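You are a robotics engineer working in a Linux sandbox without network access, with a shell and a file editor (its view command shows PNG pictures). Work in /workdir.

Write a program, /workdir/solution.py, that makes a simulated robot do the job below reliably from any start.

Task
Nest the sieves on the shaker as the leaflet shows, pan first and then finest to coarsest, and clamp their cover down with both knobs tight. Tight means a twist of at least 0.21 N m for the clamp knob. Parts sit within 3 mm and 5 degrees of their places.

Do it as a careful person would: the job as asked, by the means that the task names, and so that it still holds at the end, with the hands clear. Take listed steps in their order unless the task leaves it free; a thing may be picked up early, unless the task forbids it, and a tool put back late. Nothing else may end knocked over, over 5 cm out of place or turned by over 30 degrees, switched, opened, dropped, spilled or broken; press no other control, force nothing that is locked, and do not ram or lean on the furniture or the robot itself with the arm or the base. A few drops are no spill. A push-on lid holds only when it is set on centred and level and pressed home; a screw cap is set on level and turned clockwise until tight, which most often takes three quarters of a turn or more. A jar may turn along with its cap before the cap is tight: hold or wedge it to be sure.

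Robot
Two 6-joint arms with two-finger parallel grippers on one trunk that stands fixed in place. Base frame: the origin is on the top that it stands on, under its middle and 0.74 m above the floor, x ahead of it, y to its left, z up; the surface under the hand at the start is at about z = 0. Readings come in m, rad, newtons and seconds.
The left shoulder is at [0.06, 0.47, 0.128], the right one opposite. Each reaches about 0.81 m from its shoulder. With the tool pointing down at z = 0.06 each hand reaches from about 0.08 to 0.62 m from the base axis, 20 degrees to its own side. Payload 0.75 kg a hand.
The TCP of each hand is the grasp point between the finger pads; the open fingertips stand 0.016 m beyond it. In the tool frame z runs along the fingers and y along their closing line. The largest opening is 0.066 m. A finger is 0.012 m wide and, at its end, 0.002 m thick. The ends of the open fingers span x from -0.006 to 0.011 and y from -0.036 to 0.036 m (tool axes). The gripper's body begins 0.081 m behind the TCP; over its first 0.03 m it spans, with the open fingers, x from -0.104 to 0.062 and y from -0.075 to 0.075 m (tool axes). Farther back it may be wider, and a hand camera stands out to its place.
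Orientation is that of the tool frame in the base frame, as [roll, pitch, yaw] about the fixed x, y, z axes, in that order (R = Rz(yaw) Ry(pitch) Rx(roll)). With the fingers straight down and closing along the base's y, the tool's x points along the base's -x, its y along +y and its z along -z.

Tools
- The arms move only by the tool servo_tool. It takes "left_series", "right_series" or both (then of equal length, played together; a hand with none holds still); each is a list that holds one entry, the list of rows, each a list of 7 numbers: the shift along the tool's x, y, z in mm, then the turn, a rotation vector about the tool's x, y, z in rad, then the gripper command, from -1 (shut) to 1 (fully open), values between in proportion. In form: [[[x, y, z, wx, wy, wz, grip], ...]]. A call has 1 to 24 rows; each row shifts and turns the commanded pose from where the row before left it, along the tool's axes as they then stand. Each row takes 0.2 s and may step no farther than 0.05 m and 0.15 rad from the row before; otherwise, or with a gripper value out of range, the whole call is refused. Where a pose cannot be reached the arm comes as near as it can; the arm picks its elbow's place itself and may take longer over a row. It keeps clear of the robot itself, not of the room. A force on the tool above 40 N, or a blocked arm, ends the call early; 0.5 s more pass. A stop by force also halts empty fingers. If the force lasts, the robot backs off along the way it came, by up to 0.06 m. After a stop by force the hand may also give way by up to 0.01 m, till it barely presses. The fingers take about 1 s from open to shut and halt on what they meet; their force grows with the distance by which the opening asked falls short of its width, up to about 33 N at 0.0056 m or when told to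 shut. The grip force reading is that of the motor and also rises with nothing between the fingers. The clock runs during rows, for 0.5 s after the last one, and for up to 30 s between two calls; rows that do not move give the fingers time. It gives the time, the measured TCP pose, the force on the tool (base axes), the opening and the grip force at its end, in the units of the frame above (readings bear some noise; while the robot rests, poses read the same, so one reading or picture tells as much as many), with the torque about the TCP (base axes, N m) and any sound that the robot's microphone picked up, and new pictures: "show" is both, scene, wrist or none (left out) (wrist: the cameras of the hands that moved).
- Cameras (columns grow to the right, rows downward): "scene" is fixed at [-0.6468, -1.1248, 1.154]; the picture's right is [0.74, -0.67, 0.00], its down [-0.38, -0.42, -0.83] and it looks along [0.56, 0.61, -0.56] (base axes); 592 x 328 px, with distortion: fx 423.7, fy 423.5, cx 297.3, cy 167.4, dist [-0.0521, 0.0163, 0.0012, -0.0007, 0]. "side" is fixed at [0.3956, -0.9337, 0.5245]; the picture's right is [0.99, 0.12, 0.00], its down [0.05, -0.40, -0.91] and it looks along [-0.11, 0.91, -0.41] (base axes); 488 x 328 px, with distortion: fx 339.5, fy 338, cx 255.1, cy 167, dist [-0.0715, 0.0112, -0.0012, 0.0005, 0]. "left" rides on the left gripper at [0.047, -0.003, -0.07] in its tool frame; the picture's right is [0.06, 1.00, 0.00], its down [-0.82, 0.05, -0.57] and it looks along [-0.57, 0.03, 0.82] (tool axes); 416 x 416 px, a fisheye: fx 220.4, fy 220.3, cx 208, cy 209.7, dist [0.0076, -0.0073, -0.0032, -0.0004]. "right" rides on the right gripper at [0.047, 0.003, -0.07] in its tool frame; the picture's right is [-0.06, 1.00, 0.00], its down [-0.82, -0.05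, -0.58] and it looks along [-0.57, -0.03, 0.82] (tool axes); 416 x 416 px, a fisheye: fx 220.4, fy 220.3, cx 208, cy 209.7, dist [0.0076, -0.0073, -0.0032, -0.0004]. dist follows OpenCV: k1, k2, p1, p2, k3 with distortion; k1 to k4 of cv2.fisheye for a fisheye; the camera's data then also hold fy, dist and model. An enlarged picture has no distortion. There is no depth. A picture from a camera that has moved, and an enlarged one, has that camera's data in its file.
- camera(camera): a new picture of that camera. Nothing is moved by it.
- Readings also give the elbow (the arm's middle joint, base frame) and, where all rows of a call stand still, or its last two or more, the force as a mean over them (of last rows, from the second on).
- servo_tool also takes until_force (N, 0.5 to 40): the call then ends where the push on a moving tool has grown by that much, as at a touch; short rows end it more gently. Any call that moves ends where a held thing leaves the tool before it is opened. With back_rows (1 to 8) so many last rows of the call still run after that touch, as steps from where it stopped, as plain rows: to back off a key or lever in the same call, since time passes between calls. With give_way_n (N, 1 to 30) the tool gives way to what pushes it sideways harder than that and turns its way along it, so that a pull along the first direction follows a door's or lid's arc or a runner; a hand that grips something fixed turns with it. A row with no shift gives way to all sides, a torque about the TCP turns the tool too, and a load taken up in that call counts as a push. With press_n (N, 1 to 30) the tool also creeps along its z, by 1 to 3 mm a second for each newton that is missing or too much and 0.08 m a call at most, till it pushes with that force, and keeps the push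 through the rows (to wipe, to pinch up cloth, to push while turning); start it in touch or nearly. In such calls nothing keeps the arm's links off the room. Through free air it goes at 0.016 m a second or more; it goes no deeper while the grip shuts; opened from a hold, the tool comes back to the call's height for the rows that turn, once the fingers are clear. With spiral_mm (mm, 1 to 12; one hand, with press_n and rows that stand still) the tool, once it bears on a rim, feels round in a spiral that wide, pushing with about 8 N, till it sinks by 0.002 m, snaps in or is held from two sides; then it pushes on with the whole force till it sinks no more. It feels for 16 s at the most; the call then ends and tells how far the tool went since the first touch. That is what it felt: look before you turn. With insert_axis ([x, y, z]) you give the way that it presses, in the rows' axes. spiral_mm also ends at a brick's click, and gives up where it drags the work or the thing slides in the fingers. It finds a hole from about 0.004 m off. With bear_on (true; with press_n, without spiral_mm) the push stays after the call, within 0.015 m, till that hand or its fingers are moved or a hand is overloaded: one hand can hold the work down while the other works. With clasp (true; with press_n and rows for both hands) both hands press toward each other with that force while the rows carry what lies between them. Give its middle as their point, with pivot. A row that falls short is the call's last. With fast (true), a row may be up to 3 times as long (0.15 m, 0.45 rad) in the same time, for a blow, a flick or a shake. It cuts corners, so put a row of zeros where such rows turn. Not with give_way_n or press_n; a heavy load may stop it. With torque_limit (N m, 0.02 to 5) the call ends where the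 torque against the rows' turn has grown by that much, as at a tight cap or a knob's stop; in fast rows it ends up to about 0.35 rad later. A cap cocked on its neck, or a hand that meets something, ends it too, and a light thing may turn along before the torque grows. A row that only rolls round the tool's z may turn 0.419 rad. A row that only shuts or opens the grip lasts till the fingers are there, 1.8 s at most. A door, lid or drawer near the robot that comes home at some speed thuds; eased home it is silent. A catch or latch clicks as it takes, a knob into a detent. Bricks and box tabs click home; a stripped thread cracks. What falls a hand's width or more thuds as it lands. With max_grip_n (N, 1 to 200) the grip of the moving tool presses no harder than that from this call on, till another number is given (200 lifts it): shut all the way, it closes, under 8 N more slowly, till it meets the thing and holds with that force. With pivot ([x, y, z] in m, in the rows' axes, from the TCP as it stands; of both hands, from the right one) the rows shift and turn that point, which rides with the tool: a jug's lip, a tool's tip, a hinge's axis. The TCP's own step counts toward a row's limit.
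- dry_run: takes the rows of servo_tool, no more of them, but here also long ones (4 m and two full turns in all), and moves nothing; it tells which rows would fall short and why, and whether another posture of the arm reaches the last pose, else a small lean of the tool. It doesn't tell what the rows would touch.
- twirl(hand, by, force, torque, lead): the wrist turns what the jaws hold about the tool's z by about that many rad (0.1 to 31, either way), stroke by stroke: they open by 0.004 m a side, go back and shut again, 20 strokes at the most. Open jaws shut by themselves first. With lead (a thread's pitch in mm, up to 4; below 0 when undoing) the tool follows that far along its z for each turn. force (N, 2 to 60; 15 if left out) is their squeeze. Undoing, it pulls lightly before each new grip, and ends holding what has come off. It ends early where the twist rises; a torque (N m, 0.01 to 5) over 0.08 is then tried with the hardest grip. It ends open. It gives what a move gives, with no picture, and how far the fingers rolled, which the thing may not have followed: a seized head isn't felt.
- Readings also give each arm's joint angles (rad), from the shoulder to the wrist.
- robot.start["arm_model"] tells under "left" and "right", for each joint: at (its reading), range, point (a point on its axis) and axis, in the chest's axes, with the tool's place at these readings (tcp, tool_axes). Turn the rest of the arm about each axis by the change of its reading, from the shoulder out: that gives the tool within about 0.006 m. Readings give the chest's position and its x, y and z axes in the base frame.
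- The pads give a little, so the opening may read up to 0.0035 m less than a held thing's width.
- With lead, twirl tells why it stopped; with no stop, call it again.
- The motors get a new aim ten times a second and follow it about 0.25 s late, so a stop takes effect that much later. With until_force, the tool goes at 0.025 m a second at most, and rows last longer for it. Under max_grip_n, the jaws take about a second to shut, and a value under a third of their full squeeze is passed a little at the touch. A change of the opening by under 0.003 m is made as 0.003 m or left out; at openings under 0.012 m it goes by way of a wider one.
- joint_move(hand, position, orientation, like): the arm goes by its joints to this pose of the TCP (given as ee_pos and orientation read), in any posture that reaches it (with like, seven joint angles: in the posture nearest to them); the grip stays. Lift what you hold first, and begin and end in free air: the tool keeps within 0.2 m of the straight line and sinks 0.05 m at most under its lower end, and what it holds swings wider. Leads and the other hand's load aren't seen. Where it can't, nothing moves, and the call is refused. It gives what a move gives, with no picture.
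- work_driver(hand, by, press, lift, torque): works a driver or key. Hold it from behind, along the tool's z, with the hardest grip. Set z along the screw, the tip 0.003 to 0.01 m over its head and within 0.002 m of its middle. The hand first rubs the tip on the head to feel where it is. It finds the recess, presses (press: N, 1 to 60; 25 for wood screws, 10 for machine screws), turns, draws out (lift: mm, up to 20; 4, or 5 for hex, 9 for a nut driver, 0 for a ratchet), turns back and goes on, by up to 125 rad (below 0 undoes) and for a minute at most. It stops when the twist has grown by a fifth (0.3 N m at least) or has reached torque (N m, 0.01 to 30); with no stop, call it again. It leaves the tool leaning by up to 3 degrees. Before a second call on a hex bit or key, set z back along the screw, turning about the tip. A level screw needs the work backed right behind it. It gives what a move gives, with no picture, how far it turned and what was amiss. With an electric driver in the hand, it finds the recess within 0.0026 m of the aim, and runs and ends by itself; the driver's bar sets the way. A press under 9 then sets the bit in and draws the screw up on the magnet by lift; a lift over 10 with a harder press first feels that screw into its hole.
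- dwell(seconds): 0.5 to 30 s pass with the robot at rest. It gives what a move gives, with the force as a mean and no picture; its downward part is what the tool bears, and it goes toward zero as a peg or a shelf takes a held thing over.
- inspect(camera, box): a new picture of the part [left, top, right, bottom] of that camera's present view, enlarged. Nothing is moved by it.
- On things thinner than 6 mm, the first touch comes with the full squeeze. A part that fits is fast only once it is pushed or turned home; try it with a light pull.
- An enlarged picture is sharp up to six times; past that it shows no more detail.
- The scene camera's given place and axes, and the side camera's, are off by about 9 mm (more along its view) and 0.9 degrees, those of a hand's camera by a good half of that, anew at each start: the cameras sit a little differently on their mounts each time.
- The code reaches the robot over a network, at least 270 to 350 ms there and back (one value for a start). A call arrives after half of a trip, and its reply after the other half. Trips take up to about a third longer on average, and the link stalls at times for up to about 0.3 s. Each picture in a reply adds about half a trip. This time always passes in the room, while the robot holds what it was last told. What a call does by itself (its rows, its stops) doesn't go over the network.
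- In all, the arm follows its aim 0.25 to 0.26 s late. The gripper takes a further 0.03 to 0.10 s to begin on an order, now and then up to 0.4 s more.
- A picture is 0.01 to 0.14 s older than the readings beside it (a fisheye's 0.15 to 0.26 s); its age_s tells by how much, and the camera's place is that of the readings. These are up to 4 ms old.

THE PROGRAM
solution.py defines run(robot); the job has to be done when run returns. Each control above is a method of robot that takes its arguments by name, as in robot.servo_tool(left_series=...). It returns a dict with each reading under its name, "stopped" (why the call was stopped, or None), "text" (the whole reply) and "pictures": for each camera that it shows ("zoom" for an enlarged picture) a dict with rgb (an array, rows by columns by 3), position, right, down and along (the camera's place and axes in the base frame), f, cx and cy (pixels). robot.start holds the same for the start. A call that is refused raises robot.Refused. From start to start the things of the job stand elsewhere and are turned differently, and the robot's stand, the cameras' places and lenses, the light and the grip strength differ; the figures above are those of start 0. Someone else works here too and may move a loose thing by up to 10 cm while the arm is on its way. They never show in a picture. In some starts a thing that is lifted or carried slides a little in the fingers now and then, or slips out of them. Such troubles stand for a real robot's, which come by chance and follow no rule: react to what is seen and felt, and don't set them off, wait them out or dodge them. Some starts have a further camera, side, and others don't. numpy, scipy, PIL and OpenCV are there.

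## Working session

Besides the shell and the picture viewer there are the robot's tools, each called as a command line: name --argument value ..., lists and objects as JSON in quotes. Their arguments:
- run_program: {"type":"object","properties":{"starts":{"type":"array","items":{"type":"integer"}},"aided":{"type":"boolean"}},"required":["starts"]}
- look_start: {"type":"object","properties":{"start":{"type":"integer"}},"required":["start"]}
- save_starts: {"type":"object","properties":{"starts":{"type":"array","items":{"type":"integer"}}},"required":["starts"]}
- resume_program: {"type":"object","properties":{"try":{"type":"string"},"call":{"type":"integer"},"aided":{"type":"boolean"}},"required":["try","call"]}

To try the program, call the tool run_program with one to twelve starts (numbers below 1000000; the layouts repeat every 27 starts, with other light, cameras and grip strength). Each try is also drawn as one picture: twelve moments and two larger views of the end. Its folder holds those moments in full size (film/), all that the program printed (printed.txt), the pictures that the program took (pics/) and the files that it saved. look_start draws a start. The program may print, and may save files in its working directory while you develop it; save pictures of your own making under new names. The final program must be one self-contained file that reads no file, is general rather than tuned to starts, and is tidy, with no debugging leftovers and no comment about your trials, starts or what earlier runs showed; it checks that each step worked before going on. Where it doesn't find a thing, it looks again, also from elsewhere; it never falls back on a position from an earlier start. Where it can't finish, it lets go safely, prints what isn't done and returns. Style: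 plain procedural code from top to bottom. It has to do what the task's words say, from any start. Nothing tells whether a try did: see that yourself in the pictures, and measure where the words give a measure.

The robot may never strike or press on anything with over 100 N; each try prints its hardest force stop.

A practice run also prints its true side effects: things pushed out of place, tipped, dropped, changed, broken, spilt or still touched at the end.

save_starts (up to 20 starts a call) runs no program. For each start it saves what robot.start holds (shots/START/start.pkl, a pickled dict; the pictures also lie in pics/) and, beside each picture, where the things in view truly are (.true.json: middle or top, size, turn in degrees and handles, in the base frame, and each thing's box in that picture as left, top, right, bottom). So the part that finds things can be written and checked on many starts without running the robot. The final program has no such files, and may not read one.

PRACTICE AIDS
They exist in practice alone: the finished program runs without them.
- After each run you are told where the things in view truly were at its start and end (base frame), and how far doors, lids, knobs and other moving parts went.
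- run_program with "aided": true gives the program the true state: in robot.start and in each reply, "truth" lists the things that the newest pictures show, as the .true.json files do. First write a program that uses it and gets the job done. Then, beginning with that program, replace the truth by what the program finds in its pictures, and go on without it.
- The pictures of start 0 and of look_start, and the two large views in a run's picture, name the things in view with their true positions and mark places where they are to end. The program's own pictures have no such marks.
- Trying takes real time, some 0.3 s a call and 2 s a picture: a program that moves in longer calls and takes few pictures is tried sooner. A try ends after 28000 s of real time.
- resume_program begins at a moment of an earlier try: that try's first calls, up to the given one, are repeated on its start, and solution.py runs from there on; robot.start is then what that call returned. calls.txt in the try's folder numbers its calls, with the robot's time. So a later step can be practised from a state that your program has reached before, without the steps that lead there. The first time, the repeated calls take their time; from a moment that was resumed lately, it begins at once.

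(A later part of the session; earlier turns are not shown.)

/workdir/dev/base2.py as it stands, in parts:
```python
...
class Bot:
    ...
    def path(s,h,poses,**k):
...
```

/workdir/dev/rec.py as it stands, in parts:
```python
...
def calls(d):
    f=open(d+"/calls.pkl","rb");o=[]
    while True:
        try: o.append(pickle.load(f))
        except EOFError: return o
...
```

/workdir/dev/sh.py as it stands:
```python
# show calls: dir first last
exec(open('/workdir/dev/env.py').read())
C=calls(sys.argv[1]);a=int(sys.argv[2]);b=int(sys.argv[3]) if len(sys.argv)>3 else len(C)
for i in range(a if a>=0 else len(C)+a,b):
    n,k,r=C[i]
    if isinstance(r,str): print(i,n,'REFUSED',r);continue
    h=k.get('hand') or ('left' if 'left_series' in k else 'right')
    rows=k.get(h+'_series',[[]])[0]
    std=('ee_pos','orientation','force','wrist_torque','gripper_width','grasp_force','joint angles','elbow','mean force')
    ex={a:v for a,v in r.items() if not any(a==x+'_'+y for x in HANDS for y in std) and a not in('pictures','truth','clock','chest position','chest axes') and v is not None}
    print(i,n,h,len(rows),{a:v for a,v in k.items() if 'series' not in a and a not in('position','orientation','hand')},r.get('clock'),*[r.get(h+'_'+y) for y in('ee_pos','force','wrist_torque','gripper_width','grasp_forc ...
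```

```bash
cd /workdir; grep -v "^      k" runs/029_start17/log.txt | cut -c1-220 | sed -n '10,200p'
```

```text
survey knob 2 [ 0.4317 -0.062 ] 0.84 0.6
SAVED 0 call 80 clock None
SAVED 1 call 80 clock None
pan right merit 0.0205 tilt 40.0 stop None call 80
   hover pan [ 1.4 -0.7 -2.6] 0.81 114
   load [-2.1 -1.9  0.1] turn [ 0.2 -0.3 -0.5] 0.7 52 width 0.0034
   load [-0.5 -0.3 -0.2] turn [ 0.2  0.1 -0.8] 0.78 54 width 0.0034
   below [-0.6 -0.9  0.5] 0.64 74 mouth [-0.6 -0.9  0.5] inward [ 0.3  0.4 -0. ]
   above [ 0.9  2.  12.6]
   load [ 0.6 -0.2  0.5] turn [-0.5 -0.7 -0.6] 0.81 53 width 0.0034
   down [0.2 0.1 4.2] lean 0.9 [10.2 21.4  0.3]
   centred [ 0.  -0.   0.4]
   placed pan [-0.1 -0.8 65.7] lean 0.2 0.83 113
SAVED 2 call 110 clock None
blue left merit 0.0260 tilt -5.0 stop None call 110
   hover blue [ 0.5  0.9 -0.1] 0.78 106
   load [-3.6 -5.  -0.4] turn [0.3 2.7 0.1] 0.57 103 width 0.0025
   load [-0.7 -1.9 -7.6] turn [ 0.1  2.  -1.8] 0.76 64 width 0.0022
   below [-0.2  1.2 -0.1] 0.58 8 mouth [-0.3  0.3 -0.1] inward [0.2 0.2 0. ]
   above [-0.2  0.2 13.3]
   load [ 0.5 -0.5  1. ] turn [-0.4 -0.7 -0.9] 0.77 62 width 0.0022
   down [ 1.5 -0.6  1.2] lean 1.0 [ 2.5 -1.5  6. ]
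   centred [0.3 0.1 0.7]
   placed blue [-0.3  0.9 88.7] lean 0.8 0.79 94
SAVED 3 call 144 clock None
green left merit 0.0287 tilt 35.0 stop None call 144
   hover green [-1.2  1.6  0.8] 0.81 105
call 151 stopped: stopped in row 5 (left hand): the held thing left the tool; the commanded pose is now the measured one
TROUBLE the left arm fell short: stopped in row 5 (left hand): the held thing left the tool; the commanded pose is now the measured one call 151
   look_for green [ 0.3116 -0.1134 -0.    ] 0.27 0.8
green left merit 0.0287 tilt 35.0 stop None call 163
   hover green [-0.7  1.9  0.6] 0.75 100
   load [ 0.2 -2.3  3.7] turn [-2.  -3.1 -0.9] 0.78 79 width 0.0031
   load [-2.  -0.8 -0.7] turn [-0.3  0.3  1. ] 0.84 78 width 0.0031
   below [-0.1  0.1  0.5] 0.7 60 mouth [-0.4  1.   0.5] inward [ 0.3 -1.  -0. ]
   above [ 1.4 -0.3 12.1]
   load [-0.6  0.2  0.3] turn [ 0.2  0.4 -0.4] 0.73 80 width 0.0031
   down [-1.2  0.6  1.7] lean 0.4 [ 0.5 -1.2  2.7]
   centred [ 0.7 -0.9  2. ]
   placed green [  1.5  -0.2 111. ] lean 0.2 0.81 115
SAVED 4 call 195 clock None
yellow left merit 0.0369 tilt 25.0 stop None call 195
   hover yellow [-0.   1.1 -0.1] 0.86 135
   load [-1.8 -1.2 -0.5] turn [-0.6  0.7  1. ] 0.84 86 width 0.0036
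   load [-1.  -0.4 -0.3] turn [-0.1  0.5  0.1] 0.84 88 width 0.0036
   below [ 0.5 -0.1  0.2] 0.78 43 mouth [ 2.  -0.3  0.2] inward [-1.5  0.2 -0. ]
   above [-0.9  0.3 11.2]
   load [-0.3  0.3 -0.2] turn [-0.2 -0.3 -1.2] 0.8 90 width 0.0036
   down [0.  0.9 2.2] lean 0.6 [  7.5 -11.7   1. ]
   centred [-1.4 -0.3  1.6]
   placed yellow [  0.8  -1.  133.2] lean 0.4 0.83 144
SAVED 5 call 220 clock None
orange right merit 0.0447 tilt 25.0 stop [ 0.2307 -0.1017  0.    ] call 220
   hover orange [7.1 5.3 0.2] 0.11 151
TROUBLE the orange is not where it was call 224
   look_for orange [ 0.1473 -0.1686  0.    ] 0.28 0.81
orange right merit 0.0323 tilt 40.0 stop [0.1585 0.0175 0.    ] call 234
   hover orange [ 1.2 -0.9  0.5] 0.84 166
   load [ 2.5 -0.8 -0.5] turn [ 0.6 -0.3  0.5] 0.78 97 width 0.0034
   load [-0.4 -0.2 -0.3] turn [ 0.2 -0.2  1.3] 0.75 89 width 0.0034
orange left merit 0.0289 tilt 35.0 stop None call 251
   hover orange [-0.5  2.3  1.9] 0.78 148
   load [-0.8 -1.7  0.2] turn [-0.5  0.   0.6] 0.77 86 width 0.0022
   load [-0.9 -1.8 -0.6] turn [-0.1  0.3 -0.1] 0.83 86 width 0.0022
   below [-0.   0.4  1.8] 0.78 61 mouth [ 0.8 -0.6  1.8] inward [-0.8  0.8 -0. ]
   above [ 0.1  0.2 11.9]
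   load [-0.3 -0.1  0.2] turn [-0.  -0.1 -1.9] 0.83 88 width 0.0022
   down [0.5 1.7 1.6] lean 0.2 [ 1.5 -1.1  3.3]
   centred [-1.   0.7  1.3]
   placed orange [ -0.2  -0.2 155.3] lean 0.4 0.79 160
SAVED 6 call 280 clock None
red left merit 0.0351 tilt 25.0 stop None call 280
   hover red [1.2 0.6 0.9] 0.82 122
   load [-0.2 -1.5  0.2] turn [ 0.3  0.3 -0.6] 0.83 74 width 0.0028
   load [-0.6 -2.6 -2.6] turn [ 0.9  0.4 -0.4] 0.69 108 width 0.0022
   below [ 1.  -0.4  0.6] 0.81 46 mouth [ 0.7 -0.6  0.6] inward [-0.3  0.4 -0. ]
   above [-0.4  0.8 12.7]
   load [0.3 0.3 0.2] turn [-0.  -0.2 -3.1] 0.67 107 width 0.0022
   down [0.4 0.4 1.5] lean 0.3 [  8.3 -11.9   2.9]
   centred [0.  0.7 1.4]
   placed red [  0.7  -0.4 176.7] lean 0.3 0.81 141
SAVED 7 call 305 clock None
cover left merit 0.0396 tilt 25.0 stop None call 305
   hover cover [ 0.3 -0.9 -0.3] 0.85 84
   load [0.5 1.  0.5] turn [-1.   0.3 -0.8] 0.66 38 width 0.0168
   load [-0.2 -0.7 -0.9] turn [ 0.2 -1.3 -2.9] 0.73 39 width 0.0168
   below [-0.2 -0.1  0.2] 0.66 12 mouth [ 0.5 -0.5  0.2] inward [-0.6  0.5 -0. ]
   above [-0.3  0.7 12.5]
   load [-0.5  0.6 -0.2] turn [-0.1 -0.4 -2.9] 0.7 38 width 0.0168
   down [-0.4  0.9  0.7] lean 0.7 [  8.6 -13.4   4.6]
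   centred [-1.2  0.8  2.7]
   placed cover [  0.1  -0.  202.4] lean 0.3 0.78 85
SAVED 8 call 331 clock None
bar left merit 0.0203 tilt 15.0 stop None call 331
   hover bar [-0.2  0.6  0.6] 0.93 144
   load [-0.1 -0.   0.3] turn [-0.3  0.3 -0.2] 0.88 135 width 0.0356
   load [ 0.4  0.2 -1.8] turn [ 2.3  1.1 -0.1] 0.8 133 width 0.0356
   above [ 0.9 -0.   2.1] [0.2424 0.2418]
   spiral [('the left tool went since the first touch', [-0.0009, 0.0, -0.0023])] None
   load [-0.4  0.8 -0. ] turn [ 2.4  2.2 -1.3] 0.67 133 width 0.0361
   down [-0.   1.5 -0. ] [0.2095 0.2114]
   placed bar [  0.5   1.2 210.9] lean 2.2 0.77 142
SAVED 9 call 356 clock None
knob 1 right merit 0.0233 tilt 40.0 stop None call 356
   hover knob 1 [ 0.3 -1.3 -0.3] 0.66 30
   load [ 2.4  1.8 -0.4] turn [ 1.  -0.1  0.8] 0.77 128 width 0.0269
   load [ 0.2 -0.2 -0.1] turn [-0.2 -0.2 -1.7] 0.84 128 width 0.0269
   bar [ 1.9  0.2 -1.1] 0.75 90
   above [ 0.4 -0.   4.8]
   down [-0.4 -0.1  0.7]
   spiral [('the right tool went since the first touch', [0.0, -0.0003, -0.0011])] None
   load [-0.7 -1.   0.4] turn [-1.   1.2 -0. ] 0.85 128 width 0.0269
   on [-1.4 -0.5 -9.8] lean 0.8
TROUBLE the right arm fell short: out of reach call 379
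knob 1 left merit 0.0264 tilt 40.0 stop None call 383
   hover knob 1 [ 0.8 -0.7 -0.3] 0.69 30
   load [-1.2  1.6  2.2] turn [ 3.7  2.4 -0.4] 0.8 128 width 0.0274
   load [ 0.5  0.2 -0.1] turn [ 0.   0.1 -3.1] 0.86 126 width 0.0274
   bar [ 3.  -2.1 -2.7] 0.71 109
   above [-0.6  0.2  4.5]
   down [ 2.4 -3.5  4.2]
call 407 stopped: stopped in row 5 (left hand): it sank and bears again, or is held from two sides; the commanded pose is now the measured one
   spiral [('the left tool went since the first touch', [-0.0023, 0.0048, -0.0114])] stopped in row 5 (left hand): it sank and bears again, or is held from two sides; the commanded pose is now the measured one
   load [-0.9 -0.   0.2] turn [0.  0.6 0. ] 0.83 126 width 0.0269
   on [-2.9  2.6 -6.9] lean 0.4
   load [ 0.3 -0.3  0.5] turn [-0.8 -0.7  0.6] 0.79 126 width 0.0269
   bar [ 3.  -1.8 -2.7] 0.73 107
   above [-0.1 -0.2  5.1]
   down [ 2.2 -1.8  5.2]
call 424 stopped: stopped in row 5 (left hand): it sank and bears again, or is held from two sides; the commanded pose is now the measured one
   spiral [('the left tool went since the first touch', [-0.0022, 0.0039, -0.0116])] stopped in row 5 (left hand): it sank and bears again, or is held from two sides; the commanded pose is now the measured one
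   load [-0.2  0.  -0.2] turn [0.1 0.5 0. ] 0.83 126 width 0.0269
   on [-2.9  2.4 -6.6] lean 0.3
   load [ 0.7 -0.2  0.1] turn [-0.7 -0.5 -0. ] 0.81 126 width 0.0269
   bar [ 3.4 -1.9 -3. ] 0.73 108
   above [-0.5  0.4  5.1]
   down [ 1.1 -1.7  5.3]
call 440 stopped: stopped in row 5 (left hand): it sank and bears again, or is held from two sides; the commanded pose is now the measured one
   spiral [('the left tool went since the first touch', [-0.0031, 0.0031, -0.0117])] stopped in row 5 (left hand): it sank and bears again, or is held from two sides; the commanded pose is now the measured one
   load [-0.1  0.1 -0.3] turn [-0.2  0.1 -0. ] 0.83 126 width 0.0269
   on [-3.2  2.5 -6.6] lean 0.2
TROUBLE the knob does not go over its rod call 445
call 448 stopped: stopped in row 9 (left hand): the arm was blocked; the commanded pose is now the measured one
TROUBLE the left arm fell short: stopped in row 9 (left hand): the arm was blocked; the commanded pose is now the measured one call 448
call 452 stopped: stopped in row 6 (left hand): the force on the tool passed its limit at 40 N (the readings are from after the stop); the commanded pose is now the measured one
TROUBLE the left arm fell short: stopped in row 6 (left hand): the force on the tool passed its limit at 40 N (the readings are from after the stop); the commanded pose is now the measured one call 452
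call 456 stopped: stopped in row 9 (left hand): the force on the tool passed its limit at 45 N (the readings are from after the stop); the commanded pose is now the measured one
TROUBLE the left arm fell short: stopped in row 9 (left hand): the force on the tool passed its limit at 45 N (the readings are from after the stop); the commanded pose is now the measured one call 456
call 460 stopped: stopped in row 9 (left hand): the force on the tool passed its limit at 45 N (the readings are from after the stop); the commanded pose is now the measured one
TROUBLE the left arm fell short: stopped in row 9 (left hand): the force on the tool passed its limit at 45 N (the readings are from after the stop); the commanded pose is now the measured one call 460
call 464 stopped: stopped in row 9 (left hand): the arm was blocked (hand on something outside); the commanded pose is now the measured one
TROUBLE the left arm fell short: stopped in row 9 (left hand): the arm was blocked (hand on something outside); the commanded pose is now the measured one call 464
call 468 stopped: stopped in row 9 (left hand): the force on the tool passed its limit at 40 N (the readings are from after the stop); the commanded pose is now the measured one
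TROUBLE the left arm fell short: stopped in row 9 (left hand): the force on the tool passed its limit at 40 N (the readings are from after the stop); the commanded pose is now the measured one call 468
call 472 stopped: stopped in row 9 (left hand): the arm was blocked (hand on something outside); the commanded pose is now the measured one
TROUBLE the left arm fell short: stopped in row 9 (left hand): the arm was blocked (hand on something outside); the commanded pose is now the measured one call 472
call 476 stopped: stopped in row 4 (left hand): the force on the tool passed its limit at 46 N (the readings are from after the stop); the commanded pose is now the measured one
TROUBLE the left arm fell short: stopped in row 4 (left hand): the force on the tool passed its limit at 46 N (the readings are from after the stop); the commanded pose is now the measured one call 476
call 480 stopped: stopped in row 9 (left hand): the arm was blocked (hand on something outside); the commanded pose is now the measured one
TROUBLE the left arm fell short: stopped in row 9 (left hand): the arm was blocked (hand on something outside); the commanded pose is now the measured one call 480
call 484 stopped: stopped in row 4 (left hand): the force on the tool passed its limit at 40 N (the readings are from after the stop); the commanded pose is now the measured one
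TROUBLE the left arm fell short: stopped in row 4 (left hand): the force on the tool passed its limit at 40 N (the readings are from after the stop); the commanded pose is now the measured one call 484
call 488 stopped: stopped in row 4 (left hand): the force on the tool passed its limit at 40 N (the readings are from after the stop); the commanded pose is now the measured one
TROUBLE the left arm fell short: stopped in row 4 (left hand): the force on the tool passed its limit at 40 N (the readings are from after the stop); the commanded pose is now the measured one call 488
```

```bash
cd /workdir; python dev/sh.py runs/029_start17 372 384 | cut -c1-420; python dev/sh.py runs/029_start17 438 454 | cut -c1-420; ls runs/029_start17 | head -30 | tr '\n' ' '; ls runs/029_start17/film
```

```text
372 servo_tool right 4 {} 722.4 [0.4335, 0.0029, 0.2736] [1.1, 2.5, 4.8] [-0.12, 0.1, -0.04] 0.0269 26.9 {"right joints allow a turn about the tool's z of": [3.316, -2.793]}
373 servo_tool right 6 {} 724.4 [0.4329, 0.0021, 0.2696] [7.8, 9.2, 9.3] [-0.2, 0.15, -0.05] 0.0269 28.0 {"right joints allow a turn about the tool's z of": [3.316, -2.793]}
374 servo_tool right 3 {} 725.9 [0.4326, 0.0032, 0.2614] [-11.9, -13.5, -7.4] [0.1, -0.09, 0.07] 0.0269 26.9 {"right joints allow a turn about the tool's z of": [3.142, -2.793]}
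375 servo_tool right 5 {'press_n': 8, 'spiral_mm': 5, 'insert_axis': [0.6555823058389075, -0.03365229508457712, 0.7543734905910214]} 743.7 [0.4329, 0.0023, 0.2586] [-9.2, -10.8, 8.0] [0.3, -0.12, 0.12] 0.0269 27.0 {"right joints allow a turn about the tool's z of": [3.316, -2.793], 'the right tool went since the first touch': [0.0, -0.0003, -0.0011]}
376 dwell right 0 {'seconds': 0.5} 745.0 [0.4329, 0.0023, 0.2586] [-8.8, -10.0, 8.2] [0.31, -0.02, 0.1] 0.0269 26.4 {}
377 camera right 0 {'camera': 'right'} None None None None None None {'taken': ''}
378 inspect right 0 {'camera': 'right', 'box': [155, 128, 261, 234]} None None None None None None {'3.67 times; it has an f, cx and cy of its own': ''}
379 servo_tool right 2 {} 747.9 [0.4334, 0.0022, 0.2594] [4.6, 5.5, 4.8] [-0.16, 0.08, -0.05] 0.044 0.0 {'right hand out of reach, approached as far as the arm can': "row 1 (row 1: the arm can't take that pose from this posture; short by 0.0 m and 0.07 rad)", "right joints allow a turn about the tool's z of": [3.316, -2.793]}
380 dwell right 0 {'seconds': 1.0} 749.7 [0.4332, 0.0023, 0.2593] [2.6, 1.8, 1.4] [-0.07, 0.0, -0.06] 0.044 0.1 {}
381 servo_tool right 2 {} 751.4 [0.4333, 0.0019, 0.259] [0.0, 0.2, -0.1] [0.12, -0.05, -0.01] 0.0638 0.1 {"right joints allow a turn about the tool's z of": [3.316, -2.793]}
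382 joint_move right 0 {} 752.4 [0.4333, 0.002, 0.259] [4.1, 6.3, 2.5] [-0.14, 0.05, 0.0] 0.0638 0.1 {}
383 servo_tool right 5 {} 754.2 [0.433, 0.0004, 0.2986] [-10.4, -12.8, -8.2] [0.09, -0.05, 0.05] 0.0638 0.0 {"right joints allow a turn about the tool's z of": [3.316, -2.793]}
438 servo_tool left 6 {} 842.7 [0.4347, 0.0065, 0.2695] [2.3, -3.1, 14.3] [0.26, 0.15, -0.02] 0.0269 26.8 {"left joints allow a turn about the tool's z of": [3.491, -2.443]}
439 servo_tool left 4 {} 844.3 [0.434, 0.0071, 0.2691] [-4.5, 4.7, 3.1] [-0.19, -0.11, 0.06] 0.0269 27.3 {"left joints allow a turn about the tool's z of": [3.491, -2.618]}
440 servo_tool left 5 {'press_n': 8, 'spiral_mm': 5, 'insert_axis': [0.6950297532586234, 0.06759616003658236, 0.7157963406120249]} 853.8 [0.4311, 0.0099, 0.2577] [1.0, -1.8, 3.1] [0.02, 0.12, -0.01] 0.0269 26.9 {'stopped': 'stopped in row 5 (left hand): it sank and bears again, or is held from two sides; the commanded pose is now the measured one', "left joints allow a turn about the tool's z of": [3.491, -2.443], 't
441 dwell right 0 {'seconds': 0.5} 855.1 [0.3274, -0.466, 0.2974] [-0.1, 0.3, 0.4] [-0.01, 0.0, 0.03] 0.0638 0.1 {}
442 camera right 0 {'camera': 'left'} None None None None None None {'taken': ''}
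443 inspect right 0 {'camera': 'left', 'box': [148, 103, 266, 221]} None None None None None None {'3.17 times; it has an f, cx and cy of its own': ''}
444 joint_move left 0 {} 857.3 [0.4311, 0.0099, 0.2577] [1.5, -1.5, -0.4] [-0.1, 0.02, 0.03] 0.0269 26.6 {}
445 servo_tool left 3 {} 858.8 [0.4313, 0.0097, 0.258] [-6.9, 11.0, -15.1] [-0.29, -0.21, 0.02] 0.0269 26.7 {"left joints allow a turn about the tool's z of": [3.491, -2.618]}
446 dwell right 0 {'seconds': 1.0} 860.6 [0.3274, -0.466, 0.2974] [-0.4, 0.1, -0.1] [-0.02, 0.0, 0.04] 0.0638 0.0 {}
447 servo_tool left 4 {} 862.2 [0.4318, 0.0092, 0.2583] [-9.2, 13.3, -22.4] [-0.43, -0.17, 0.01] 0.0269 27.0 {"left joints allow a turn about the tool's z of": [3.491, -2.618]}
448 servo_tool left 17 {} 865.2 [0.4334, 0.01, 0.2473] [0.8, -1.7, -1.0] [0.09, 0.04, 0.07] 0.0258 26.7 {'stopped': 'stopped in row 9 (left hand): the arm was blocked; the commanded pose is now the measured one', "left joints allow a turn about the tool's z of": [2.967, -3.142], 'stops so far': 1, 'stopped in row 9 (left hand)': 'the arm was blocked; the commanded pose is now the measured one'}
449 dwell right 0 {'seconds': 1.0} 867.1 [0.3275, -0.466, 0.2974] [-0.9, -0.2, -0.1] [0.01, 0.02, 0.09] 0.0638 0.1 {'stops so far': 1}
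450 joint_move left 0 {} 868.1 [0.4334, 0.01, 0.2473] [-0.8, 1.0, -3.9] [-0.13, -0.17, 0.08] 0.0258 26.8 {'stops so far': 1}
451 servo_tool left 4 {} 869.7 [0.4331, 0.01, 0.2479] [2.8, -2.4, -25.9] [-0.34, -0.03, -0.1] 0.0258 26.9 {"left joints allow a turn about the tool's z of": [2.967, -3.142], 'stops so far': 1}
452 servo_tool left 17 {} 872.2 [0.4327, 0.0109, 0.2466] [-3.6, 4.6, -6.0] [-0.22, -0.11, -0.02] 0.0258 26.9 {'stopped': 'stopped in row 6 (left hand): the force on the tool passed its limit at 40 N (the readings are from after the stop); the commanded pose is now the measured one', "left joints allow a turn about the tool's z of": [2.967, -3.142], 'stops so far': '2, the hardest at 40 N', 'stopped in row 6 (left han
453 dwell right 0 {'seconds': 1.0} 874.1 [0.3274, -0.466, 0.2974] [0.2, -0.4, 0.4] [0.0, -0.01, 0.03] 0.0638 0.1 {'stops so far': '2, the hardest at 40 N'}
calls.pkl calls.txt cell_0.pkl cell_1.pkl cell_2.pkl cell_3.pkl cell_4.pkl cell_5.pkl cell_6.pkl cell_7.pkl cell_8.pkl cell_9.pkl film film.png k001.pkl k001_pan.jpg k002.pkl k002_pan.jpg k003.pkl k003_pan.jpg k004.pkl k004_pan.jpg k005.pkl k005_pan.jpg k006.pkl k006_blue.jpg k007.pkl k007_blue.jpg k008.pkl k008_blue.jpg 00_0s.png
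01_34s.png
02_56s.png
03_119s.png
04_167s.png
05_216s.png
06_309s.png
07_383s.png
08_531s.png
09_744s.png
10_826s.png
11_939s.png
```

```bash
cd /workdir; python dev/sh.py runs/029_start4 80 90 | cut -c1-420; ls runs/029_start4/film; cat runs/029_start4/printed.txt; ls runs/029_start4/*.png runs/029_start4/*.txt; cat dev/kin.py
```

```text
80 inspect right 0 {'camera': 'left', 'box': [182, 1, 322, 141]} None None None None None None {'1.40 times; it has an f, cx and cy of its own': ''}
81 servo_tool left 24 {} 159.6 [0.5835, 0.0752, 0.1436] [-13.2, 9.2, -2.4] [-0.09, -0.09, 0.05] 0.0661 0.0 {"left joints allow a turn about the tool's z of": [2.967, -3.142]}
82 servo_tool left 6 {} 161.6 [0.5824, 0.0537, 0.0761] [-11.1, 7.5, 1.4] [-0.05, 0.07, 0.07] 0.0661 0.0 {"left joints allow a turn about the tool's z of": [2.269, -3.665]}
83 dwell right 0 {'seconds': 0.5} 162.9 [0.3259, -0.4766, 0.2953] [1.0, -0.1, -0.1] [0.0, -0.01, 0.05] 0.0661 0.0 {}
84 camera right 0 {'camera': 'left'} None None None None None None {'taken': ''}
85 servo_tool left 4 {} 165.5 [0.5891, 0.05, 0.0791] [-0.3, 1.8, 13.0] [-0.41, 0.49, 0.06] 0.0441 0.0 {"left joints allow a turn about the tool's z of": [2.269, -3.665], 'the left forearm leant on something, up to 27 N': ''}
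86 servo_tool left 3 {} 166.8 [0.5933, 0.053, 0.0796] [-1.3, 1.2, 3.1] [-0.12, 0.2, -0.04] 0.0441 0.1 {'stopped': 'stopped in row 3 (left hand): the arm was blocked (forearm on something outside); the commanded pose is now the measured one', "left joints allow a turn about the tool's z of": [2.269, -3.665], 'the left forearm leant on something, up to 42 N': '', 'hardest press of base, trunk or arm so far': '41 N', 's
87 dwell right 0 {'seconds': 1.0} 168.6 [0.3259, -0.4767, 0.2953] [1.1, -0.6, 0.1] [0.0, 0.02, 0.08] 0.0661 0.1 {'the left forearm leant on something, up to 7 N': '', 'hardest press of base, trunk or arm so far': '41 N', 'stops so far': 1}
88 servo_tool left 2 {} 170.0 [0.5928, 0.053, 0.0814] [-5.9, 3.3, 0.4] [0.1, 0.11, -0.02] 0.064 0.1 {"left joints allow a turn about the tool's z of": [2.269, -3.665], 'hardest press of base, trunk or arm so far': '41 N', 'stops so far': 1}
89 joint_move left 0 {} 171.0 [0.5938, 0.0528, 0.0809] [11.0, -8.4, 0.0] [0.09, 0.19, 0.03] 0.064 0.0 {'hardest press of base, trunk or arm so far': '41 N', 'stops so far': 1}
00_0s.png
01_17s.png
02_33s.png
03_49s.png
04_87s.png
05_108s.png
06_137s.png
07_169s.png
08_200s.png
09_240s.png
10_292s.png
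11_367s.png
Not done: get the knobs within reach, nest the pan, nest the blue, nest the green, nest the yellow, nest the orange, nest the red, nest the cover, lay the bar, put on knob 1, put on knob 2, run down knob 1, run down knob 2, tighten the knobs (the knob 2 cannot be set there as it is held).
Not done: take the hands clear (the knob 2 cannot be set there as it is held).
runs/029_start4/calls.txt
runs/029_start4/film.png
runs/029_start4/log.txt
runs/029_start4/printed.txt
# kinematic dry simulation of the whole job: python kin.py first last [seed]
exec(open('/workdir/dev/env.py').read())
import json
os.chdir('/tmp')
class Fake:
    class Refused(Exception): pass
    def __init__(s): s.n=0;s.q={h:mirrored(h,PARKED) for h in HANDS};s.w={h:OPEN for h in HANDS};s.last={'stopped':None};s.worst=[1,''];s.rows=0
    def reply(s):
        r={'stopped':None}
        for h in HANDS:
            p,R=forward(h,s.q[h]);r.update({h+'_joint angles':0,h+'_ee_pos':p,h+'_orientation':Rotation.from_matrix(R).as_euler('xyz'),h+'_gripper_width':max(s.w[h],0.003),h+'_force':[0,0,0],h+'_wrist_torque':[0,0,0]})
        return r
    def dwell(s,**k): return s.reply()
    def joint_move(s,hand,position,orientation): s.q[hand]=inverse(hand,np.array(position),Rotation.from_euler('xyz',orientation).as_matrix());return s.reply()
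    def servo_tool(s,**k):
        s.n+=1
        for h in HANDS:
            if h+'_series' in k:
                p,R=forward(h,s.q[h])
                for row in k[h+'_series'][0]:
                    s.rows+=1;assert np.linalg.norm(row[:3])<=50 and np.linalg.norm(row[3:6])<=0.15
                    p=p+R@np.array(row[:3])/1e3;R=R@rot(row[3:6]);s.w[h]=(row[6]+1)*OPEN/2
                    if mirrored(h,inverse(h,p,R))[0]>1.34: print('WAIST')
                s.q[h]=inverse(h,p,R)
        return s.reply()
friction=lambda q:(np.zeros(6),np.zeros(6))
snapshot=lambda *a:None
keep=save=lambda *a:None
hidden_by=lambda *a:None
refit=lambda v,e,g,*a:dict(g,match=0.8,count=99)
measure_load=lambda *a:None
def feel_down(cell,hand):
    p,R=tool(cell,hand);line(cell,hand,p-0.034*UP,R)
def measure_gap(cell,way): return cell.things[way.name]['p'][2]-0.2225
def tighten(cell,way): return 0
OUT=[]
def log(*a):
    if not str(a[0]).startswith('  '): OUT.append(' '.join(map(str,a)))
LAY=pickle.load(open('/workdir/dev/layouts.pkl','rb'))
for s in range(int(sys.argv[1]),int(sys.argv[2])):
    seed=int(sys.argv[3]) if len(sys.argv)>3 else 0;rnd=np.random.default_rng(seed*100+s)
    things,leaf=LAY[s];things={k:dict(v) for k,v in things.items()}
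    r=Fake();cell=SimpleNamespace(robot=r,things=things,missing={},leaflet=leaf,random=np.random.default_rng(seed),errors={h:rnd.normal(size=12)*0.02 for h in HANDS},arm={h:SimpleNamespace(opening=OPEN,sent=OPEN,load=None,lost=False,parked=True,aim=r.q[h],side=np.zeros(6)) for h in HANDS})
    note(cell,r.reply());OUT.clear();moved=[]
    if seed:
        for name in rnd.permutation(LOOSE)[:4]:
            for _ in range(50):
                t=things[name];p=t['p']+rz(rnd.uniform(0,7))[:,0]*rnd.uniform(0.04,0.1);c=dict(t,p=p);sp=load_spheres(name);pts=sp[:,:3]@c['R'].T+p
                if (distance(obstacles(cell,[name])[1:],pts)-sp[:,3]).min()>0.015 and p[0]<0.63: things[str(name)]=c;moved.append(str(name));break
    if things[KNOBS[0]]["p"][1]>things[KNOBS[1]]["p"][1]: things.update({a:dict(things[b],name=a) for a,b in(KNOBS,KNOBS[::-1])})
    t=time.process_time();pos={k:v['p'][:2].round(2) for k,v in things.items()};work(cell,1)
    low=[l for l in OUT if 'TROUBLE' in l or 'in the way' in l or ('merit' in l and (float(l.split('merit ')[1][:6])<0.007))]
    print(s,'cpu %.0f'%(time.process_time()-t),'rows',r.rows,'stops',[l.split(' merit')[0] for l in OUT if 'stop [' in l],'tilts',[int(float(l.split('tilt ')[1].split()[0])) for l in OUT if 'tilt ' in l],*['\n     '+l[:100] for l in low[:5]],pos if any('TROUBLE' in l for l in low) else '',flush=True)
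```

View /workdir/runs/029_start4/film.png

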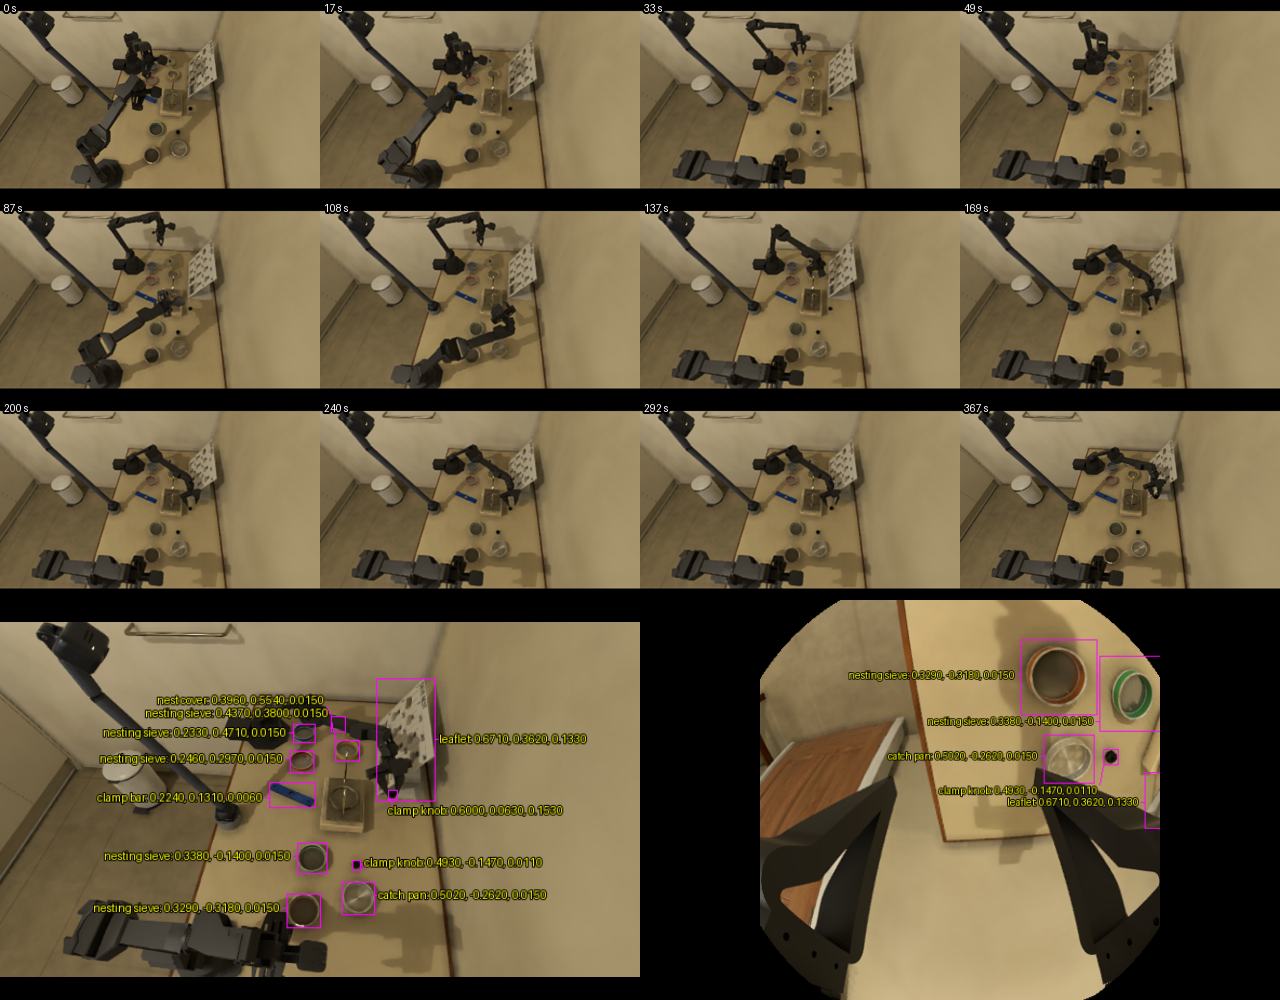

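```bash
cd /workdir; cat dev/env.py; grep -l "leant" -r runs/*/calls.txt 2>/dev/null | head; head -c 1500 runs/029_start4/calls.txt; cat > dev/keys.py <<'E'
exec(open('/workdir/dev/env.py').read())
import glob,re,collections
for d in sorted(glob.glob(sys.argv[1])):
    if not os.path.exists(d+'/calls.pkl'): continue
    C=calls(d);o=[]
    for i,(n,k,r) in enumerate(C):
        if isinstance(r,str): o.append((i,'REFUSED',r[:80]));continue
        for a in r:
            if any(w in a for w in('leant','out of reach','would meet','slid','slip','left the tool','sound','heard')): o.append((i,a[:70],str(r[a])[:110]))
    print(d,len(C));[print('   ',x) for x in o[:8]]
E
python dev/keys.py 'runs/029_*'
```

```text
import glob,sys
for f in sorted(glob.glob('/workdir/src/*.py')): exec(compile(open(f).read(),f,'exec'))
exec(open('/workdir/dev/rec.py').read())
sys.path.insert(0,'/workdir/dev');from sheet import sheet
def pics(d):
    o=[]
    for i,(n,k,r) in enumerate(calls(d)):
        if isinstance(r,str) or n=='start': continue
        for c,v in _unpack(r)['pictures'].items(): o.append((i,c,v))
    return o
TRUE=['pan','blue','green','yellow','orange','red','cover','bar','knob1','knob2']
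def survey_views(d,n=16):
    C=calls(d);st=_unpack(C[0][2]);M={h:camera_mount(st,h) for h in HANDS}
    V=[make_view(c,M[c],p) for i,c,p in pics(d) if c in HANDS][:n]
    for h in HANDS:
        t=table_tint([v for v in V if v['hand']==h])
        for v in V:
            if v['hand']==h: develop(v,t);v['tint']=t
    return V
def truth(d):
    out={}
    for n,k,r in calls(d):
        if isinstance(r,str): continue
        t=r.get('truth')
        if t and len(t)>=10 and 'pan' in t[0]['name'] and 'knob' in t[9]['name']: out={a:(np.array(b['centre']),b['yaw']) for a,b in zip(TRUE,t)}
    return out
def aims(d,cell=None):
    cmd={h:forward(h,cell.arm[h].aim) for h in HANDS} if cell else {};o=[]
    for i,(n,k,r) in enumerate(calls(d)):
        if isinstance(r,str): continue
        if n=='joint_move': cmd[k['hand']]=np.array(k['position']),Rotation.from_euler('xyz',k['orientation']).as_matrix()
        for h in HANDS:
            if n=='servo_tool' and h+'_series' in k:
                p,R=cmd[h]
                for row in k[h+'_series'][0]: p=p+R@np.array(row[:3])/1e3;R=R@rot(row[3:6])
                cmd[h]=p,R;o.append((i,h,len(k[h+'_series'][0]),inverse(h,p,R),inverse(h,*read_pose(r,h))))
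                if r['stopped']: cmd[h]=read_pose(r,h)
            elif n=='dwell' and o and o[-1][1]==h: o.append((i,h,0,inverse(h,*cmd[h]),inverse(h,*read_pose(r,h))))
    return o
1 2.5 s joint_move
2 3.8 s dwell
3 4.1 s camera
4 6.2 s joint_move
5 7.5 s dwell
6 7.9 s camera
7 9.7 s joint_move
8 10.9 s dwell
9 11.2 s camera
10 13.2 s joint_move
11 14.5 s dwell
12 14.8 s camera
13 16.7 s joint_move
14 18.0 s dwell
15 18.4 s camera
16 20.1 s joint_move
17 21.4 s dwell
18 21.7 s camera
19 23.3 s joint_move
20 24.6 s dwell
21 24.9 s camera
22 26.8 s joint_move
23 28.1 s dwell
24 28.4 s camera
25 30.4 s joint_move
26 33.5 s joint_move
27 34.8 s dwell
28 35.1 s camera
29 37.2 s joint_move
30 38.5 s dwell
31 38.8 s camera
32 40.6 s joint_move
33 41.9 s dwell
34 42.2 s camera
35 44.1 s joint_move
36 45.4 s dwell
37 45.7 s camera
38 47.7 s joint_move
39 49.0 s dwell
40 49.3 s camera
41 51.0 s joint_move
42 52.3 s dwell
43 52.8 s camera
44 54.4 s joint_move
45 55.7 s dwell
46 56.0 s camera
47 57.9 s joint_move
48 59.2 s dwell
49 59.5 s camera
50 61.5 s joint_move
51 87.4 s servo_tool
52 88.7 s dwell
53 89.0 s camera
54 89.6 s inspect
55 94.0 s servo_tool
56 95.3 s dwell
57 95.6 s camera
58 96.1 s inspect
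59 102.0 s servo_tool
60 106.2 s servo_tool
61 107.5 s dwell
62 107.8 s camera
63 108.3 s inspect
64 114.3 s servo_tool
65 115.5 s servo_tool
66 118.6 s servo_tool
67 119.9 s dwell
68 120.2 s camera
69 120.8 s inspect
70 126.7 s servo_tool
71 128.5 s servo_tool
72 129.8 s dwell
73 130.1 s camera
74 130.6 s inspect
75 136.9 s servo_tool
76 142.6 s servo_tool
77 143.6 s servo_tool
78 144.9 s dwell
79 145.2 s camera
80 145.6 s inspect
81 159.6 s servo_tool
82 161.6runs/029_start12 677
runs/029_start13 636
runs/029_start15 670
    (343, 'left hand out of reach, approached as far as the arm can', "row 1 (row 1: the arm can't take that pose from this posture; short by 0.0 m and 0.052 rad)")
runs/029_start17 489
    (379, 'right hand out of reach, approached as far as the arm can', "row 1 (row 1: the arm can't take that pose from this posture; short by 0.0 m and 0.07 rad)")
runs/029_start19 639
    (322, 'left hand out of reach, approached as far as the arm can', "row 1 (row 1: the arm can't take that pose from this posture; short by 0.0 m and 0.052 rad)")
    (348, 'left hand out of reach, approached as far as the arm can', "row 1 (row 1: the arm can't take that pose from this posture; short by 0.0 m and 0.052 rad)")
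runs/029_start2 584
runs/029_start24 410
runs/029_start26 418
    (359, 'right hand out of reach, approached as far as the arm can', "row 1 (row 1: the arm can't take that pose from this posture; short by 0.0 m and 0.07 rad)")
runs/029_start3 703
    (342, 'right hand out of reach, approached as far as the arm can', "row 1 (row 1: the arm can't take that pose from this posture; short by 0.0 m and 0.07 rad)")
runs/029_start4 169
    (85, 'the left forearm leant on something, up to 27 N', '')
    (86, 'the left forearm leant on something, up to 42 N', '')
    (87, 'the left forearm leant on something, up to 7 N', '')
    (91, 'the left forearm leant on something, up to 15 N', '')
    (92, 'the left forearm leant on something, up to 17 N', '')
    (94, 'the left forearm leant on something, up to 36 N', '')
    (95, 'the left forearm leant on something, up to 40 N', '')
    (100, 'the left forearm leant on something, up to 10 N', '')
runs/029_start8 590
    (343, 'right hand out of reach, approached as far as the arm can', "row 1 (row 1: the arm can't take that pose from this posture; short by 0.0 m and 0.052 rad)")
runs/029_start9 578
```

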